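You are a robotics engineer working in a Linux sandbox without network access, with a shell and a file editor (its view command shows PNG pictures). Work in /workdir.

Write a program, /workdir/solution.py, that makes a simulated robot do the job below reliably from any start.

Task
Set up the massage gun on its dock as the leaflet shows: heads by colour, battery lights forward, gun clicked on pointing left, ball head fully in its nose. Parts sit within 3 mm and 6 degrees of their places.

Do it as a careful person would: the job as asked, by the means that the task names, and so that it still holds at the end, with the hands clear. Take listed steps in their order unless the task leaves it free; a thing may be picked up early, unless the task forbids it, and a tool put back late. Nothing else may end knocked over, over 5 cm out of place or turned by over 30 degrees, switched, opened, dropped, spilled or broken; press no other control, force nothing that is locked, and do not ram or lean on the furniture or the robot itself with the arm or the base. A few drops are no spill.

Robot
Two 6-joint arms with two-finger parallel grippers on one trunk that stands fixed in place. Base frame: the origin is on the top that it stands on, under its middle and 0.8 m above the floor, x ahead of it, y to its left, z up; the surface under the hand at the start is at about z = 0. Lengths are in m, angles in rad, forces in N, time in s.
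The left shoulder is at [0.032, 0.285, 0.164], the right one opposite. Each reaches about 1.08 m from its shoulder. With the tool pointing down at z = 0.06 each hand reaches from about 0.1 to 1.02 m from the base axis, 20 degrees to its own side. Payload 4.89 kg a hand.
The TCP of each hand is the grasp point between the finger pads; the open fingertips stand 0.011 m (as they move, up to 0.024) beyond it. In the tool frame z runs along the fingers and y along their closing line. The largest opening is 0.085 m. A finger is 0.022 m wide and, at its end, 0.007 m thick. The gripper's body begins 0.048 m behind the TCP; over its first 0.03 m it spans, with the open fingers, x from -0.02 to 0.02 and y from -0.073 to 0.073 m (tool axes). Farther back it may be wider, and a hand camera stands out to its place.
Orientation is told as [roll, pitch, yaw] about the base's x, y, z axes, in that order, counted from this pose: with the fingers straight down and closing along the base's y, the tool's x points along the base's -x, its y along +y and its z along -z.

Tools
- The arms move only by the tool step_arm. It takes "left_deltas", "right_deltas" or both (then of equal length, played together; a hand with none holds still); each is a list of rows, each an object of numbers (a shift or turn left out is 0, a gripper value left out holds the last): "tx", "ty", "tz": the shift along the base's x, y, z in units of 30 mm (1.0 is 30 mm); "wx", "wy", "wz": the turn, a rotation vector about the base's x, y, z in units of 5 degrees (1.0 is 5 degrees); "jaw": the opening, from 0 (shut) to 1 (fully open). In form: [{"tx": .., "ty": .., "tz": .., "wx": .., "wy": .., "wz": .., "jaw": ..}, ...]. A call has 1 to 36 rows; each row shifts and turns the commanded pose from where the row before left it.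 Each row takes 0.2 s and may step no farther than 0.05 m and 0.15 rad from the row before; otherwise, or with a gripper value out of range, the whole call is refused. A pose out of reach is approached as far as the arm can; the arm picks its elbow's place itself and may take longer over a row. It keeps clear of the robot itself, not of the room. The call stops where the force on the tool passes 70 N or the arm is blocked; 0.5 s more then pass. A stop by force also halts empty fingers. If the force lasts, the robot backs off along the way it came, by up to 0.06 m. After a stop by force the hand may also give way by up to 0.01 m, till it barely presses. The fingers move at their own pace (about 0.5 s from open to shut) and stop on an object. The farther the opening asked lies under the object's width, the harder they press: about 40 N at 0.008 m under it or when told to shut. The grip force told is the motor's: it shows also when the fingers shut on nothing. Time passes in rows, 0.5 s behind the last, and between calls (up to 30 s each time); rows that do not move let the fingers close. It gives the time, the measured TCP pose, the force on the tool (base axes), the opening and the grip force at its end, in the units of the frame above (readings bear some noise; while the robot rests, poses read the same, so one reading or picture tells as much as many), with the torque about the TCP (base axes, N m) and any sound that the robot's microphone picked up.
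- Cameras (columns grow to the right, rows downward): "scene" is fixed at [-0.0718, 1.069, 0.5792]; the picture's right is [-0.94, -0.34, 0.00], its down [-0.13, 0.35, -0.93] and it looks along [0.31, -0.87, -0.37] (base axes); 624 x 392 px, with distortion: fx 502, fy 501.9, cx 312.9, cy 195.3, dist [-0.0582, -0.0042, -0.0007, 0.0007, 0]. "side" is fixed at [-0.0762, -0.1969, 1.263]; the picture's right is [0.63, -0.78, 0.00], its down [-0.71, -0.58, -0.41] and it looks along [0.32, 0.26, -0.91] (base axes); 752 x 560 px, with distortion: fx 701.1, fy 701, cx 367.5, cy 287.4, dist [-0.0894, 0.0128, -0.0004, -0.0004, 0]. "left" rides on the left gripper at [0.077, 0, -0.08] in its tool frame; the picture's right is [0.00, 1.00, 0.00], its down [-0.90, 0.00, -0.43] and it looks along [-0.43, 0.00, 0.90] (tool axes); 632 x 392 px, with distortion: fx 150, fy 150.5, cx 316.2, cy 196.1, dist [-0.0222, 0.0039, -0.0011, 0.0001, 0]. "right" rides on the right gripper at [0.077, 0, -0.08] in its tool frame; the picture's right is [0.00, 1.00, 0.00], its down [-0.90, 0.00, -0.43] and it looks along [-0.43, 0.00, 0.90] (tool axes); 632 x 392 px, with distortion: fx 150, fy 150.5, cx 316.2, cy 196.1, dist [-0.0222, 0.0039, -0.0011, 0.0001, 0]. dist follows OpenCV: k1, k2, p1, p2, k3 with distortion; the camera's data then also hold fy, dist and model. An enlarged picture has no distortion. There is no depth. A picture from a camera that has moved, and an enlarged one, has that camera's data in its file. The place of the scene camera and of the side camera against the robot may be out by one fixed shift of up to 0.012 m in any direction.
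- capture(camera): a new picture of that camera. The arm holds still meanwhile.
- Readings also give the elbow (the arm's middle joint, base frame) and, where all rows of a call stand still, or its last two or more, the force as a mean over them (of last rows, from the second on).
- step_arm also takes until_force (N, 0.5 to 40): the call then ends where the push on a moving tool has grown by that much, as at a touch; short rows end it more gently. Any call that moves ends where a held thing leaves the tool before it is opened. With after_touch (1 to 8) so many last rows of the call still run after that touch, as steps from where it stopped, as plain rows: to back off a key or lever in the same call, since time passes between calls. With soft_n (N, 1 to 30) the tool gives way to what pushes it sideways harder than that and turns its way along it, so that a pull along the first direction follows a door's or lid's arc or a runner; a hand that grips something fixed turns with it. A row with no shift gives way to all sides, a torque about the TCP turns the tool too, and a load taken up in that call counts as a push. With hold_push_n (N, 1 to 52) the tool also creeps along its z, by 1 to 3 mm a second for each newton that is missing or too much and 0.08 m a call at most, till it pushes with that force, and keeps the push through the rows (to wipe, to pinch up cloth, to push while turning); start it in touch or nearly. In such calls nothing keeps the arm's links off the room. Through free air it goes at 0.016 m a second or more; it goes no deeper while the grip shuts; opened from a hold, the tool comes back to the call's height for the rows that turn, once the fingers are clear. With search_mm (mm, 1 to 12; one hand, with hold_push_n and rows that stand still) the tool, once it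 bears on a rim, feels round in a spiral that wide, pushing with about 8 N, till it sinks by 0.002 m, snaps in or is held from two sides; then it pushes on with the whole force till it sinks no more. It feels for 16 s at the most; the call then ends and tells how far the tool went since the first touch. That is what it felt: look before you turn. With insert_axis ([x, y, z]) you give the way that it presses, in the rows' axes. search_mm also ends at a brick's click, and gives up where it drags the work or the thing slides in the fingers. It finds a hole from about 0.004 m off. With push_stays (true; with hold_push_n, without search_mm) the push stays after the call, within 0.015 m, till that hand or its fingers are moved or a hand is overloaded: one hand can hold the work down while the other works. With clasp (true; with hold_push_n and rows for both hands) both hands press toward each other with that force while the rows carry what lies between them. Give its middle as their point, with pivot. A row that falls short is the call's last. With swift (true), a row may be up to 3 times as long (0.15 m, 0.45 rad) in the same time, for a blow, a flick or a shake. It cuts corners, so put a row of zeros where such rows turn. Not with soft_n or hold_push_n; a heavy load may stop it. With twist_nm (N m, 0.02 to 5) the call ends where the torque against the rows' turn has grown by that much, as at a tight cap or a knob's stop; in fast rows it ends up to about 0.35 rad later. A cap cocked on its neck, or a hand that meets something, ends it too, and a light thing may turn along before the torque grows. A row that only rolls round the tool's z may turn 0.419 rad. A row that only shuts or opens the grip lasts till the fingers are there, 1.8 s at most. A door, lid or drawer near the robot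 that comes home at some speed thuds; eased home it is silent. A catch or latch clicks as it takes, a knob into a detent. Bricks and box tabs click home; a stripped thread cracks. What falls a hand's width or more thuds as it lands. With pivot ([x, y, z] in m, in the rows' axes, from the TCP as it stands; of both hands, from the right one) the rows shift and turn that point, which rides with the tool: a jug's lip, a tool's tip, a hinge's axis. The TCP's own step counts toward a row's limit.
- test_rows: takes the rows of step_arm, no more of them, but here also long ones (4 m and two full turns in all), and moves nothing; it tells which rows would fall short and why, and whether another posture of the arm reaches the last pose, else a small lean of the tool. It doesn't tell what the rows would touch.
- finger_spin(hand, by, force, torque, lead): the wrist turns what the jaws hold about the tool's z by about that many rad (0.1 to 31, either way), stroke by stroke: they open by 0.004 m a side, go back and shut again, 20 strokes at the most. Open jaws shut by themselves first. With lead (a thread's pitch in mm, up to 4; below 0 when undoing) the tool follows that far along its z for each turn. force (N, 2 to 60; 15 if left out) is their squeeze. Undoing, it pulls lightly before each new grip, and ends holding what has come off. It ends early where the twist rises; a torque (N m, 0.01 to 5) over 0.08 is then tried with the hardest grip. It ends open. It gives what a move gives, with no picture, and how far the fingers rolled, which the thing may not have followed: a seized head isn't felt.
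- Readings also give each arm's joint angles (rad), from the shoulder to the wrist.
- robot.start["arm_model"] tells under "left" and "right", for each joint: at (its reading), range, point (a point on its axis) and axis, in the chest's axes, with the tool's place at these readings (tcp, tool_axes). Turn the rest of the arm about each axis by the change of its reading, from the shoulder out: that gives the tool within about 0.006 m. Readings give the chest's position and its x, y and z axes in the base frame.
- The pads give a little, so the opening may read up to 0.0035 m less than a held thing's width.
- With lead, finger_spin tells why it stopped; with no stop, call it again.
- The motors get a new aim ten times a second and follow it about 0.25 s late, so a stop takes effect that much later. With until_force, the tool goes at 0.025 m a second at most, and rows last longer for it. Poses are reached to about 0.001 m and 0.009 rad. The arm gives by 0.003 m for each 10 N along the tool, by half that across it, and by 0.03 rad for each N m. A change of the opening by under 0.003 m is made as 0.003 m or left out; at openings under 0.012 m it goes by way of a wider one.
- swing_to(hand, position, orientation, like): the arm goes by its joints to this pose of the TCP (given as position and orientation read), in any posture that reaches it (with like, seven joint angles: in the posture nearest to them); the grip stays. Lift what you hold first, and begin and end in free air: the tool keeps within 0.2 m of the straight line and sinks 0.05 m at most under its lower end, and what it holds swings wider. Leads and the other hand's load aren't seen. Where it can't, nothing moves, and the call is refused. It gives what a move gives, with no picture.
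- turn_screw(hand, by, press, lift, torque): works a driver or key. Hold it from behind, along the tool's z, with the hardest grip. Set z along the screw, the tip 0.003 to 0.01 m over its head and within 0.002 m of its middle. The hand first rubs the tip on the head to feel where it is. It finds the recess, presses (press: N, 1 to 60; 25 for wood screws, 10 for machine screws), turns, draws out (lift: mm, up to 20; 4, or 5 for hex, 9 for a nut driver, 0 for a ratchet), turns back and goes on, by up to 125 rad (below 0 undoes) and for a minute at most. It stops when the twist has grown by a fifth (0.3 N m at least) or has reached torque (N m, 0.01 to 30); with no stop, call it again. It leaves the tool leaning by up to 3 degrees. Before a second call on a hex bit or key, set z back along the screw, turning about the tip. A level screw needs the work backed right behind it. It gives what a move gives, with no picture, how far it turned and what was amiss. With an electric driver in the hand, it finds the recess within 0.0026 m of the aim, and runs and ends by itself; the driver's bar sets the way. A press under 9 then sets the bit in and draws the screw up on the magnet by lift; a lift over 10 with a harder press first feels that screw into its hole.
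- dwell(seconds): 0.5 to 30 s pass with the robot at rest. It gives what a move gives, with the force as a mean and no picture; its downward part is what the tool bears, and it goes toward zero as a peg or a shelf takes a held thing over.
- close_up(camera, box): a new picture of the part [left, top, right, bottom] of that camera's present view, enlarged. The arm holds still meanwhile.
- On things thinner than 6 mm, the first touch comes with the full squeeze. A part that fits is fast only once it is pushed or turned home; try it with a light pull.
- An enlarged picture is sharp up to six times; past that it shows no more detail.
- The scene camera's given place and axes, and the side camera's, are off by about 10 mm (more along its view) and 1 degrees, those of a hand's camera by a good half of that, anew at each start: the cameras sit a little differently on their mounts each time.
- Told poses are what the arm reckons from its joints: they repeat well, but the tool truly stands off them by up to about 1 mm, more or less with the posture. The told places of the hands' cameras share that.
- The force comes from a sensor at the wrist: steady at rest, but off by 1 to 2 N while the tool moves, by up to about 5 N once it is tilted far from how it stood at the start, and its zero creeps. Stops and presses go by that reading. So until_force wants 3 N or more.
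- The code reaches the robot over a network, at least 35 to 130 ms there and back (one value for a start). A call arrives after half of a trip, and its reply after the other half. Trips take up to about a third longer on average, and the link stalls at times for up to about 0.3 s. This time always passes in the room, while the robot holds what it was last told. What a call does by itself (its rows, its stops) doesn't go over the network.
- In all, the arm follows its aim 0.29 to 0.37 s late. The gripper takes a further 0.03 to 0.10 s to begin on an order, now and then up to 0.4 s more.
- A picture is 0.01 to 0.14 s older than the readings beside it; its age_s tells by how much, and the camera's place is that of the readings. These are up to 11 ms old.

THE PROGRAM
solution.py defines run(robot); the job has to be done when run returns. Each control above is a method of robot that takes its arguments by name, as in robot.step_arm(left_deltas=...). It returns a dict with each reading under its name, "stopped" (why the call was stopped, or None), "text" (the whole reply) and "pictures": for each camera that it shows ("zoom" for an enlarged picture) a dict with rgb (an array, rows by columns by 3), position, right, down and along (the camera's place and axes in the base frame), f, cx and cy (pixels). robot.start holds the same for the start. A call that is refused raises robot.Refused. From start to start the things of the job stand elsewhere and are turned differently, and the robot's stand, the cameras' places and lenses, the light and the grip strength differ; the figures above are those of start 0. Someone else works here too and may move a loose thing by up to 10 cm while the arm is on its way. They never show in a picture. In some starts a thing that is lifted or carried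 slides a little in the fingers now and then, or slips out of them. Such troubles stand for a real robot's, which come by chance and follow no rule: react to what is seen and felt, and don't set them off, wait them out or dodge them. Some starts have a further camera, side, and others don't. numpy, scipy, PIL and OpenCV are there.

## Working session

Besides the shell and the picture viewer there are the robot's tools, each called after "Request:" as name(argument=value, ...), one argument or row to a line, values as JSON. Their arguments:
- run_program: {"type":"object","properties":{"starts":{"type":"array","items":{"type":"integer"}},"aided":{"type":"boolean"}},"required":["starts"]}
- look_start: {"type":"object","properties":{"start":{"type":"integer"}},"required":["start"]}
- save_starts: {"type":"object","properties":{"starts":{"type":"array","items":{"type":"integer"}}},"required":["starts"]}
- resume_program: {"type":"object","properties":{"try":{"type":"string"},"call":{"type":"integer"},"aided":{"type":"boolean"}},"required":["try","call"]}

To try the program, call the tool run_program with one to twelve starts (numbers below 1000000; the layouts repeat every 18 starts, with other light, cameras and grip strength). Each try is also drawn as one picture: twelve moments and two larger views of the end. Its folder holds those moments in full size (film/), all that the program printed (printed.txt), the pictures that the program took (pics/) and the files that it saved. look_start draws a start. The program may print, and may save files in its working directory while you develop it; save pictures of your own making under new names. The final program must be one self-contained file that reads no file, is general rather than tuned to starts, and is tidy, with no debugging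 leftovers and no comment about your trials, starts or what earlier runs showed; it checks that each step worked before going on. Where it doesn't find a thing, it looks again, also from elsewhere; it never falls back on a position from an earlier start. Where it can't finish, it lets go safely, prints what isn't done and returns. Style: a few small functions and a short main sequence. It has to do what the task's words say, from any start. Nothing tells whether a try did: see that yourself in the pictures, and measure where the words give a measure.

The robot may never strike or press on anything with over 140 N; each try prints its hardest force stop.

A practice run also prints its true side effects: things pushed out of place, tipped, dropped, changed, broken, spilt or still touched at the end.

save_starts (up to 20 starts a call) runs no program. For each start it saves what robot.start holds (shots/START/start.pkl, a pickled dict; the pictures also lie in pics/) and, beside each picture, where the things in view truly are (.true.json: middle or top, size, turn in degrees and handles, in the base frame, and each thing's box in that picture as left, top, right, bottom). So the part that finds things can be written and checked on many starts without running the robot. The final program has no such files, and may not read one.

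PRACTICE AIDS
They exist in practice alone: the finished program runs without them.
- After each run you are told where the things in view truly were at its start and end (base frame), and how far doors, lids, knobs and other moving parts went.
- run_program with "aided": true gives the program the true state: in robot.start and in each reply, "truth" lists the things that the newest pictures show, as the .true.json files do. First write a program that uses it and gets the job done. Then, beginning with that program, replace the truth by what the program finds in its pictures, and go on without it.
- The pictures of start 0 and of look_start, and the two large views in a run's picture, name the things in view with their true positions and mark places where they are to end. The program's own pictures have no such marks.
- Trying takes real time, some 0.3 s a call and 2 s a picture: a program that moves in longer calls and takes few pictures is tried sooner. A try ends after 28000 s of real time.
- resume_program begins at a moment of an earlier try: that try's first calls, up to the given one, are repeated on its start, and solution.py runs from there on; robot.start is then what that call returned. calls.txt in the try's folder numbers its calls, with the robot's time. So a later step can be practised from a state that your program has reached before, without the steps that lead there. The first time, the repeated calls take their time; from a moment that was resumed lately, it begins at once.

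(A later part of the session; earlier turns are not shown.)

```bash
cd /workdir && cat src/a_base.py src/b_things.py
```

```text
"""Sets up the massage gun on its dock: six heads by colour, battery, gun, ball head.

The hand cameras are calibrated on the dock. Every part is found by fitting its outline to
pictures, carried with a grasp that is clear at both ends, and checked where it was put.
Poses are 4x4 matrices in the base frame and lengths are metres; shape tables are millimetres.
"""
import functools
import itertools

import cv2
import numpy as np
from scipy import ndimage
from scipy.spatial import ConvexHull
from scipy.spatial.transform import Rotation

MM = 0.001
UP = np.array([0.0, 0.0, 1.0])
RAYS = Rotation.random(60, random_state=0).apply(UP)


class Trouble(Exception):
    """A step did not work out."""


# ---------------------------------------------------------------- poses

def pose(position=(0, 0, 0), axes=np.eye(3)):
    position, axes = np.asarray(position, float), np.asarray(axes, float)
    out = np.zeros(np.broadcast_shapes(position.shape[:-1], axes.shape[:-2]) + (4, 4))
    out[..., :3, :3], out[..., :3, 3], out[..., 3, 3] = axes, position, 1
    return out


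def spin(axis, degrees):
    """The turn(s) about the x, y or z axis."""
    vector = np.multiply.outer(np.radians(degrees), np.eye(3)['xyz'.index(axis)])
    return pose(axes=Rotation.from_rotvec(vector).as_matrix())


def nudge(step):
    """The pose(s) for a shift followed by a rotation vector."""
    step = np.asarray(step, float)
    return pose(step[..., :3], Rotation.from_rotvec(step[..., 3:]).as_matrix())


def shifted(poses, shift):
    return pose(shift) @ poses


def carry(poses, points):
    return points @ np.swapaxes(poses[..., :3, :3], -1, -2) + poses[..., None, :3, 3]


def inverse(poses):
    return np.linalg.inv(poses)


def length(vectors):
    return np.linalg.norm(vectors, axis=-1)


def unit(vectors):
    return vectors / np.maximum(length(vectors), 1e-9)[..., None]


def angle(a, b):
    return np.degrees(np.arccos(np.clip(np.sum(unit(a) * unit(b), -1), -1, 1)))


def apart(a, b):
    """Distance and angle in degrees between poses."""
    trace = np.sum(a[..., :3, :3] * b[..., :3, :3], (-1, -2))
    return length(a[..., :3, 3] - b[..., :3, 3]), np.degrees(np.arccos(np.clip((trace - 1) / 2, -1, 1)))


def ramp(value, low, high):
    return np.clip((value - low) / (high - low), 0, 1)


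# ---------------------------------------------------------------- shapes

class Solid:
    """A convex piece of one colour."""

    def __init__(self, colour, corners):
        hull = ConvexHull(corners)
        self.colour = colour
        self.corners = hull.points[hull.vertices]
        self.planes = np.unique(hull.equations.round(6), axis=0)
        self.low, self.high = self.corners.min(0), self.corners.max(0)
        self.middle = (self.low + self.high) / 2
        self.rough = self.corners[np.unique((RAYS @ self.corners.T).argmax(1))]

    def distance(self, points):
        return (points @ self.planes[:, :3].T + self.planes[:, 3]).max(-1)

    def hides(self, eye, points):
        """Whether the solid lies between the eye and each of the points."""
        start = self.planes[:, :3] @ eye + self.planes[:, 3] + 0.15 * MM
        rate = (points - eye) @ self.planes[:, :3].T + 1e-12
        enter = np.where(rate < 0, -start / rate, 0).max(-1)
        leave = np.where(rate > 0, -start / rate, 1).min(-1)
        return np.maximum(enter, 0) < np.minimum(leave, 1)


def loft(colour, sections, at=(0, 0, 0), turn=np.eye(4), steps=7):
    """A solid through sections (z, radius) or (z, corner radius, half x, half y)."""
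    arc = np.linspace(0, np.pi / 2, steps)
    corners = []
    for z, radius, *half in sections:
        quarter = np.subtract(half or [radius, radius], radius) + radius * np.c_[np.cos(arc), np.sin(arc)]
        corners += [np.c_[quarter * signs, np.full(steps, z)] for signs in itertools.product((1, -1), repeat=2)]
    return Solid(colour, (carry(turn, np.vstack(corners)) + at) * MM)


def block(xs, ys, zs, colour=None):
    return Solid(colour, np.array(list(itertools.product(xs, ys, zs))) * MM)


def prism(profile, half_width):
    return Solid(None, np.array([(x, y, z) for x, z in profile for y in (-half_width, half_width)]) * MM)


def dome(z, radius, first=0):
    return [(z + radius * np.sin(a), radius * np.cos(a)) for a in np.radians(np.arange(first, 91, 15))]

# ---------------------------------------------------------------- the things of the job

class Thing:
    """A rigid thing. Its first solid is the one to look for; it enters its seat along its own -z.

    holds: (point, closing direction in degrees about z, width); fold: how many turns about z look alike.
    """

    def __init__(self, name, solids, holds=(), fold=1, base=None, seat=np.eye(4), depth=0):
        self.name, self.solids, self.holds, self.fold = name, solids, holds, fold
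        self.base, self.seat, self.depth = base, seat, depth * MM
        self.corners = np.vstack([solid.corners for solid in solids])
        self.middle = (self.corners.min(0) + self.corners.max(0)) / 2
        self.radius = length(self.corners - self.middle).max()
        self.alike = spin('z', np.arange(fold) * 360 / fold)

    def centre(self, places):
        return carry(places, self.middle[None])[..., 0, :]


ROUND = 36
SOCKETS = {'green': (29, -102), 'orange': (29, -45), 'blue': (29, 12),
           'red': (-29, -102), 'yellow': (-29, -45), 'purple': (-29, 12)}
BOARD = Thing('board', [block((-135, 135), (-300, 300), (-9, 0), 'grey'), block((57, 93), (-165, 165), (0, 22), 'wood')])
DOCK = Thing('dock', [loft('white', [(-34, 16, 62, 135), (0, 16, 62, 135)])] +
             [loft(colour, [(0, 21.35), (0.2, 21.35)], (x, y, 0), steps=9) for colour, (x, y) in SOCKETS.items()])
STEM = [loft('black', [(18, 11.5), (30, 11.5)]), loft('black', [(0, 6.8), (1.2, 8), (18, 8)])]
SIDEWAYS = spin('y', -90)


def all_round(z, width):
    return [((0, 0, z), turn, width) for turn in range(0, 180, 12)]


def head(name, solids, holds, fold):
    seat = shifted(spin('z', -90), np.r_[SOCKETS[solids[0].colour], -18] * MM)
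    return Thing(name + ' head', solids + STEM, holds, fold, DOCK, seat, 18)


HEADS = [
    head('fork', [loft('green', [(30, 4, 17, 5), (33, 7, 21, 9), (41, 7, 21, 9)])] +
         [loft('green', [(41, 8.4)] + dome(59.4, 8.4), (x, 0, 0)) for x in (-12.6, 12.6)],
         [((0, 0, 42), 90, 17), ((0, 0, 42), 0, 42)], 2),
    head('bullet', [loft('orange', [(30, 12.3), (45, 12.5), (52, 11.2), (60, 8.3), (65, 4.4), (68, 0.5)])],
         all_round(41, 25), ROUND),
    head('flat', [loft('blue', [(30, 11.5), (36, 17), (46.5, 17), (48, 15.5)])], all_round(42, 34), ROUND),
    head('spiked', [loft('red', [(30, 12), (34, 16), (45.5, 16), (47, 14.5)])] +
         [loft('red', [(47, 3.6), (51, 3.6), (55, 0.3)], spin('z', turn)[:3, 0] * -out, steps=3)
          for turn, out in [(0, 0)] + [(72 * k, 10.5) for k in range(5)]], all_round(41, 32), 5),
    head('cushion', [loft('yellow', [(30, 12), (34, 17), (49, 17), (52, 15), (56, 0.5)])], all_round(42, 34), ROUND),
    head('wedge', [loft('purple', [(30, 2, 14.5, 9.5), (32, 3, 16, 11), (66, 1.5, 16, 2.5)])],
         [((0, 0, 43), 0, 32), ((0, 0, 30), 90, 23)], 2)]
BATTERY = Thing('battery', [loft('black', [(82, 5.5, 11.5, 13.5), (100, 5.5, 11.5, 13.5)]),
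                            loft('silver', [(0, 9, 18, 20), (82, 9, 18, 20)]),
                            block((-6, 6), (-20.3, -20), (49, 76), 'black')],
                [((0, 0, z), turn, width) for z in (70, 52) for turn, width in ((0, 36), (90, 40))],
                1, DOCK, shifted(spin('z', -90), [0, 88 * MM, -28 * MM]), 28)
GUN = Thing('gun', [loft('black', [(-51.5, 20), (-47.5, 23.8), (21.8, 23.8)], (0, 0, 64), SIDEWAYS),
                    loft('pink', [(21.8, 23.9), (27.9, 23.9)], (0, 0, 64), SIDEWAYS),
                    loft('black', [(27.9, 23.8), (41.5, 23.8), (53.6, 14.9)], (0, 0, 64), SIDEWAYS),
                    loft('silver', [(53.6, 12.4), (76.3, 12.4)], (0, 0, 64), SIDEWAYS),
                    loft('black', [(0, 7.5, 17.5, 20), (50, 7.5, 17.5, 20)])],
            [((x, 0, 64), 90, 47.6) for x in (0, 14)] + [((0, y, z), 0, 35) for y in (-8, 0, 8) for z in (15, 21)],
            1, BATTERY, pose([0, 0, 82 * MM]), 18)
BALL = Thing('ball head', [loft('pink', dome(46, 18.1, -60))] + STEM, all_round(46, 36), ROUND,
             GUN, shifted(SIDEWAYS, [-58.3 * MM, 0, 64 * MM]), 18)
PARTS = HEADS + [BATTERY, GUN, BALL]

# Round the board the bench is cluttered: the hands keep out of these spaces, given from the board's middle.
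KEEP_OUT = [block((-400, 500), (-900, 900), (-60, -9)),
            prism([(158, -9), (310, 260), (400, 260), (400, -9)], 235),
            block((360, 500), (-900, 900), (0, 800)), block((-40, 500), (-900, 900), (770, 800)),
            block((-140, 140), (360, 560), (-9, 70)), block((160, 360), (300, 560), (-9, 70)),
            block((-130, -45), (-480, -320), (-9, 55)), block((-45, 60), (-430, -325), (-9, 26)),
            block((65, 175), (-400, -330), (-9, 220)), block((185, 360), (-490, -335), (-9, 325)),
            block((-140, 360), (-700, -430), (-9, 80))]
MAST = prism([(-200, 0), (55, 0), (55, 200), (-30, 900), (-200, 900)], 50)
```

```bash
cd /workdir && cat src/c_see.py src/d_find.py
```

```text
# ---------------------------------------------------------------- seeing

PAINTS = {'red': (358, 12, 0.45), 'orange': (23, 10, 0.6), 'yellow': (47, 10, 0.5), 'green': (130, 35, 0.3),
          'blue': (212, 18, 0.38), 'purple': (268, 25, 0.27), 'pink': (335, 13, 0.35), 'wood': (32, 16, 0.22)}


def likeness(rgb, colour):
    """From 0 to 1, how well pixels match a colour."""
    hsv = cv2.cvtColor(rgb.reshape(-1, 1, 3), cv2.COLOR_RGB2HSV).reshape(rgb.shape)
    hue, saturation, value = np.moveaxis(hsv, -1, 0)
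    if colour == 'black':
        return ramp(value, 0.45, 0.3) * ramp(saturation * value, 0.1, 0.05)
    if colour not in PAINTS:
        return ramp(saturation, 0.6, 0.4) * ramp(value, 0.12, 0.25)
    centre, spread, least = PAINTS[colour]
    off = np.abs((hue - centre + 180) % 360 - 180)
    return ramp(off, spread + 3, spread - 3) * ramp(saturation, least - 0.08, least + 0.08) * ramp(value, 0.08, 0.16)


def border(colour, inside, outside):
    """From 0 to 1, how well pairs of pixels could lie on either side of the outline of something of that colour."""
    like = likeness(inside, colour)
    if colour == 'black':
        return np.maximum(like, 0.2) * ramp(outside.max(-1) / (inside.max(-1) + 1e-3), 1.0, 1.25)
    if colour == 'grey':
        return likeness(outside, 'wood') * (1 - likeness(inside, 'wood'))
    return like * (1 - likeness(outside, colour)) if colour in PAINTS else like


class Camera:
    """What has been learnt of a hand camera: its mounting error and colour cast."""

    def __init__(self):
        self.error = np.zeros(6)
        self.gains = np.ones(3, np.float32)


class View:
    """An enlarged picture of a target, with the spheres of the fingers that stand in it."""

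    def __init__(self, picture, camera, target, fingers):
        axes = Rotation.from_matrix(np.c_[picture['right'], picture['down'], picture['along']]).as_matrix()
        self.told, self.camera, self.target, self.fingers = pose(picture['position'], axes), camera, target, fingers
        self.focal, self.centre = picture['f'], np.array([picture['cx'], picture['cy']])
        self.raw = cv2.GaussianBlur(picture['rgb'].astype(np.float32) / 255, (0, 0), 0.7)
        self.size = np.array(self.raw.shape[1::-1])

    @property
    def pose(self):
        return self.told @ nudge(self.camera.error)

    def project(self, points):
        place = self.pose
        local = (points - place[:3, 3]) @ place[:3, :3]
        return local[..., :2] * (self.focal / np.maximum(local[..., 2:], 1e-3)) + self.centre

    def pixels_per_mm(self, point):
        return self.focal * MM / max((inverse(self.pose) @ np.r_[point, 1])[2], 0.03)

    def shows(self, pixels, margin=1):
        return np.all((pixels >= margin) & (pixels <= self.size - 1 - margin), -1)

    def sees(self, points):
        """Whether points lie in the picture and not behind the fingers."""
        eye = self.pose[:3, 3]
        rays, centres = unit(points - eye), self.fingers[:, :3] - eye
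        along = np.clip(rays @ centres.T, 0, length(points - eye)[..., None])
        misses = np.sum(centres ** 2, -1) - 2 * along * (rays @ centres.T) + along ** 2
        return self.shows(self.project(points), 4) & np.all(misses > (self.fingers[:, 3] + MM) ** 2, -1)

    def colours(self, pixels):
        pixels = pixels.astype(np.float32)
        return cv2.remap(self.raw, pixels, None, cv2.INTER_LINEAR, borderMode=cv2.BORDER_REPLICATE) * self.camera.gains


def outline(corners, poses, view, count, sides):
    """Evenly spread points of a solid's outline at each pose: own coordinates, pixels, normals, spacing."""
    turn = np.linspace(0, 2 * np.pi, sides, endpoint=False)
    pixels = view.project(carry(poses, corners)).astype(np.float32)
    first = (np.float32([np.cos(turn), np.sin(turn)]).T @ pixels.swapaxes(1, 2)).argmax(-1)
    second, row = np.roll(first, -1, 1), np.arange(len(poses))[:, None]
    sides = pixels[row, second] - pixels[row, first]
    ends = np.cumsum(length(sides), 1)
    along = (np.arange(count) + 0.5) / count * ends[:, -1:]
    side = (along[..., None] > ends[:, None, :-1]).sum(-1)
    share = ((ends[row, side] - along) / np.maximum(length(sides[row, side]), 1e-6))[..., None]
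    points = corners[first[row, side]] * share + corners[second[row, side]] * (1 - share)
    return points, view.project(carry(poses, points)), unit(sides[row, side])[..., ::-1] * [1, -1], ends[:, -1] / count


def edges_near(view, colour, pixels, normals, reach):
    """Along each normal, the offset in pixels of the likeliest edge of the colour, and its strength."""
    offsets = np.arange(-reach - 3, reach + 4)
    rgb = view.colours(pixels[:, None] + normals[:, None] * offsets[:, None])
    level = np.sqrt(rgb + 0.01)
    slope = length(level[:, 4:-2] - level[:, 2:-4])
    gate = border(colour, rgb[:, :-6], rgb[:, 6:])
    peaks = slope >= ndimage.maximum_filter1d(slope, 3, axis=1)
    peaks[:, [0, -1]] = False
    strength = peaks * gate * slope ** 2 / (slope ** 2 + 0.035 ** 2)
    best = np.clip((strength * np.exp(-0.7 * (offsets[3:-3] / reach) ** 2)).argmax(1), 1, 2 * reach - 1)
    row = np.arange(len(best))
    before, at, after = (slope[row, best + k] for k in (-1, 0, 1))
    return best - reach + np.clip(0.5 * (after - before) / (2 * at - before - after + 1e-9), -1, 1), strength[row, best]


class Match:
    """The visible outline of a thing in one view, paired with the edges found near it."""

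    def __init__(self, solids, place, view, others, reach_mm):
        self.view, eye, rows = view, view.pose[:3, 3], []
        self.scale = view.pixels_per_mm(place[:3, 3])
        reach = int(reach_mm * self.scale) + 3
        covers = [(solid, place) for solid in solids] + list(others)
        for solid in solids:
            count = int(np.clip(1600 * length(solid.high - solid.low), 16, 160))
            points, pixels, normals, spacing = (a[0] for a in outline(solid.corners, place[None], view, count, 72))
            seen = view.sees(carry(place, points)) & ~hidden(eye, carry(place, points), [c for c in covers if c[0] is not solid])
            for twin in (s for s in solids if s is not solid and s.colour == solid.colour):
                seen &= ~twin.hides(*carry(inverse(place), eye[None]), beyond(eye, place, points))
            if seen.any():
                offset, strength = edges_near(view, solid.colour, pixels[seen], normals[seen], reach)
                goal = np.sum(pixels[seen] * normals[seen], -1) + offset
                rows.append(np.c_[points[seen], normals[seen], goal, strength, np.full(len(goal), spacing / self.scale)])
        rows = np.vstack(rows + [np.zeros((0, 8))])
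        self.points, self.normals, (self.goal, self.strength, self.span) = rows[:, :3], rows[:, 3:5], rows[:, 5:].T

    def misfit(self, place):
        """How far in mm each outline point lies from its edge."""
        return (np.sum(self.view.project(carry(place, self.points)) * self.normals, -1) - self.goal) / self.scale

    def matched(self, place):
        """How many mm of the outline lie on an edge."""
        return np.sum(self.span * ramp(self.strength, 0.1, 0.4) * (abs(self.misfit(place)) < 0.6 + 0.6 / self.scale))


def beyond(eye, place, points):
    """The points, in own coordinates, moved farther along their lines of sight."""
    return 2 * points - carry(inverse(place), eye[None])


def hidden(eye, points, covers):
    out = np.zeros(len(points), bool)
    for solid, place in covers:
        local = carry(inverse(place), np.vstack([eye, points]))
        rays = unit(local[1:] - local[0])
        near = length(np.cross(rays, solid.middle - local[0])) < length(solid.high - solid.middle)
        if near.any():
            out[near] |= solid.hides(local[0], local[1:][near])
    return out


def settle(residuals, weights, start, spread, softness):
    """Robust least squares on residuals in mm, with a prior of the given spread around zero."""
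    state = np.array(start, float)
    for _ in range(3):
        now = residuals(state)
        slopes = np.array([residuals(state + step) - now for step in 1e-5 * np.eye(len(state))]).T / 1e-5
        trust = slopes.T * weights / (1 + (now / softness) ** 2) ** 2
        state -= np.linalg.solve(trust @ slopes + np.diag(spread ** -2.0), trust @ now + state / spread ** 2)
    return state


def about(frame, steps):
    """The motion(s) given by a shift and a turn in a frame's own axes."""
    return frame @ nudge(steps) @ inverse(frame)


def weights(matches):
    return np.concatenate([match.strength * match.span * min(match.scale, 2.5) for match in matches]) / 4


class Fit:
    """A thing's pose, moved from a guess till its outline lies on edges; spread tells how freely, in the frame's axes."""

    def __init__(self, thing, guess, views, others, spread, frame=None, reaches=(4, 2, 1)):
        frame = pose(thing.centre(guess)) if frame is None else frame
        state = np.zeros(6)
        for reach in reaches:
            matches = [Match(thing.solids, about(frame, state) @ guess, view, others, reach) for view in views]
            state = settle(lambda s: np.concatenate([m.misfit(about(frame, s) @ guess) for m in matches]),
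                           weights(matches), state, spread, 0.3 + 0.6 * reach)
        self.place = about(frame, state) @ guess
        self.visible = sum(match.span.sum() for match in matches)
        self.matched = sum(match.matched(self.place) for match in matches)
        self.share = self.matched / (self.visible + 1e-9)


def play(shift, turn):
    """A spread of so many mm and degrees."""
    return np.r_[np.ones(3) * shift * MM, np.ones(3) * np.radians(turn)]


def calibrate(camera, views, dock, others):
    """Learns a camera's mounting error and colour cast from its views of the dock, and gives the dock's pose."""
    def misfits(state):
        camera.error = state[:6]
        return np.concatenate([match.misfit(dock @ nudge(state[6:])) for match in matches])

    state = np.r_[camera.error, np.zeros(6)]
    for reach in (10, 6, 3, 1.5, 1):
        matches = [Match(DOCK.solids, dock @ nudge(state[6:]), view, others, reach) for view in views]
        state = settle(misfits, weights(matches), state, np.r_[play(10, 1), play((15, 15, 0.2), (0.01, 0.01, 5))],
                       0.3 + 0.6 * reach)
        camera.error = state[:6]
        blank = carry(dock @ nudge(state[6:]), MM * np.array([(x, y, 0) for x in (-45, 0, 45) for y in (-74, -17, 45, 122)]))
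        white = np.vstack([view.colours(view.project(blank[None]))[0, view.sees(blank)] for view in views])
        camera.gains *= 0.8 / np.median(white, 0)
    return dock @ nudge(state[6:]), sum(m.matched(dock @ nudge(state[6:])) for m in matches) / sum(m.span.sum() for m in matches)


# ---------------------------------------------------------------- finding

DICE = np.random.default_rng(0)


def resemblance(thing, places, views, reach_mm):
    """For each pose, roughly how many mm of the thing's outline part its colours from their surroundings."""
    total = np.zeros(len(places))
    for view, solid in itertools.product(views, thing.solids):
        scale = view.pixels_per_mm(thing.centre(places).mean(0))
        _, pixels, normals, spacing = outline(solid.rough, places, view, 14, 16)
        depth = np.minimum(reach_mm * scale, spacing[:, None, None])
        inside, outside = view.colours(pixels - normals * depth), view.colours(pixels + normals * reach_mm * scale)
        edges = border(solid.colour, inside, outside) * ramp(length(np.sqrt(inside) - np.sqrt(outside)), 0.02, 0.1)
        total += np.sum(edges * view.shows(pixels), 1) * spacing / scale
    return total


def breed(thing, places, views, spread, frame=None, reaches=(6, 4.5, 3, 2, 1.5), kept=16):
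    """Improves guesses by chance changes, keeping the best of each round. Gives the best and its score."""
    for reach in reaches:
        places = places[np.argsort(-resemblance(thing, places, views, reach))[:kept]]
        parents = np.repeat(places, 12, 0)
        frames = pose(thing.centre(parents)) if frame is None else frame
        steps = DICE.normal(size=(len(parents), 6)) * spread * reach / reaches[0]
        places = np.concatenate([places, about(frames, steps) @ parents])
    scores = resemblance(thing, places, views, reaches[-1])
    return places[scores.argmax()], scores.max()


def blobs(solid, views, points):
    """For each point, how much the views show there a blob of the solid's colour and size."""
    votes, voters = np.zeros((2, len(points)))
    size = np.median(solid.high - solid.low) / MM
    for view in views:
        rgb, pixels = view.raw * view.camera.gains, view.project(points)
        paint = likeness(rgb, solid.colour)
        if solid.colour == 'black':
            paint *= ramp(rgb.max(-1), 0.45, 0.12)
        blur = 0.25 * size * view.pixels_per_mm(view.target)
        paint = cv2.GaussianBlur(paint, (0, 0), blur) - 0.8 * cv2.GaussianBlur(paint, (0, 0), 2.5 * blur)
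        shown = view.shows(pixels)
        votes[shown] += paint[tuple(pixels[shown].round().astype(int).T[::-1])]
        voters += shown
    return votes / (voters + 1.5) * (voters > 1)


def peaks(votes, points, gap, count):
    """The points with the most votes, no nearer to each other than the gap."""
    best, order = [], np.argsort(-votes)[:20000]
    while len(best) < count and len(order) and votes[order[0]] > 0.25 * votes.max() > 0:
        best.append(points[order[0]])
        order = order[length(points[order] - best[-1]) > gap]
    return best


def find(thing, views, points, others):
    """The fit of a part that lies anyhow at one of the points, or None."""
    first, guesses = thing.solids[0], []
    yaws = spin('z', np.arange(0, 360, 15))[:, None]
    lying = yaws @ SIDEWAYS @ spin('z', [0, 90, 180, 270])
    turns = np.concatenate([yaws[:, 0], *lying, *(yaws @ spin('x', [90, -90])), pose(axes=Rotation.random(250, 1).as_matrix())])
    for point in peaks(blobs(first, views, points), points, 0.02, 8):
        near = [view for view in views if view.sees(point[None])[0]]
        guesses.append((*breed(thing, pose(point) @ turns @ pose(-first.middle), near, play(3, 12)), near))
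    fits = []
    for guess, _, near in sorted(guesses, key=lambda guess: -guess[1] / (len(guess[2]) + 1.5))[:3]:
        fit = Fit(thing, guess, near, others, play(10, 20))
        twins = spin('z', [0] if thing.fold == ROUND else [0, 90, 180, 270])
        fits += [Fit(thing, fit.place @ twin, near, others, play(10, 20)) for twin in twins]
    return max(fits, key=lambda fit: fit.matched / (fit.visible + 150), default=None)


def find_level(thing, views, height, xs, ys, yaws):
    """The fit of the dock or the board, which lie level at a known height."""
    grid = np.array(list(itertools.product(xs, ys, [height], [0], [0], np.radians(yaws))))
    guess, _ = breed(thing, nudge(grid), views, play((6, 6, 0), (0, 0, 3)), reaches=(8, 6, 4, 3))
    return Fit(thing, guess, views, [], play((10, 10, 5), (0.5, 0.5, 5)))
```

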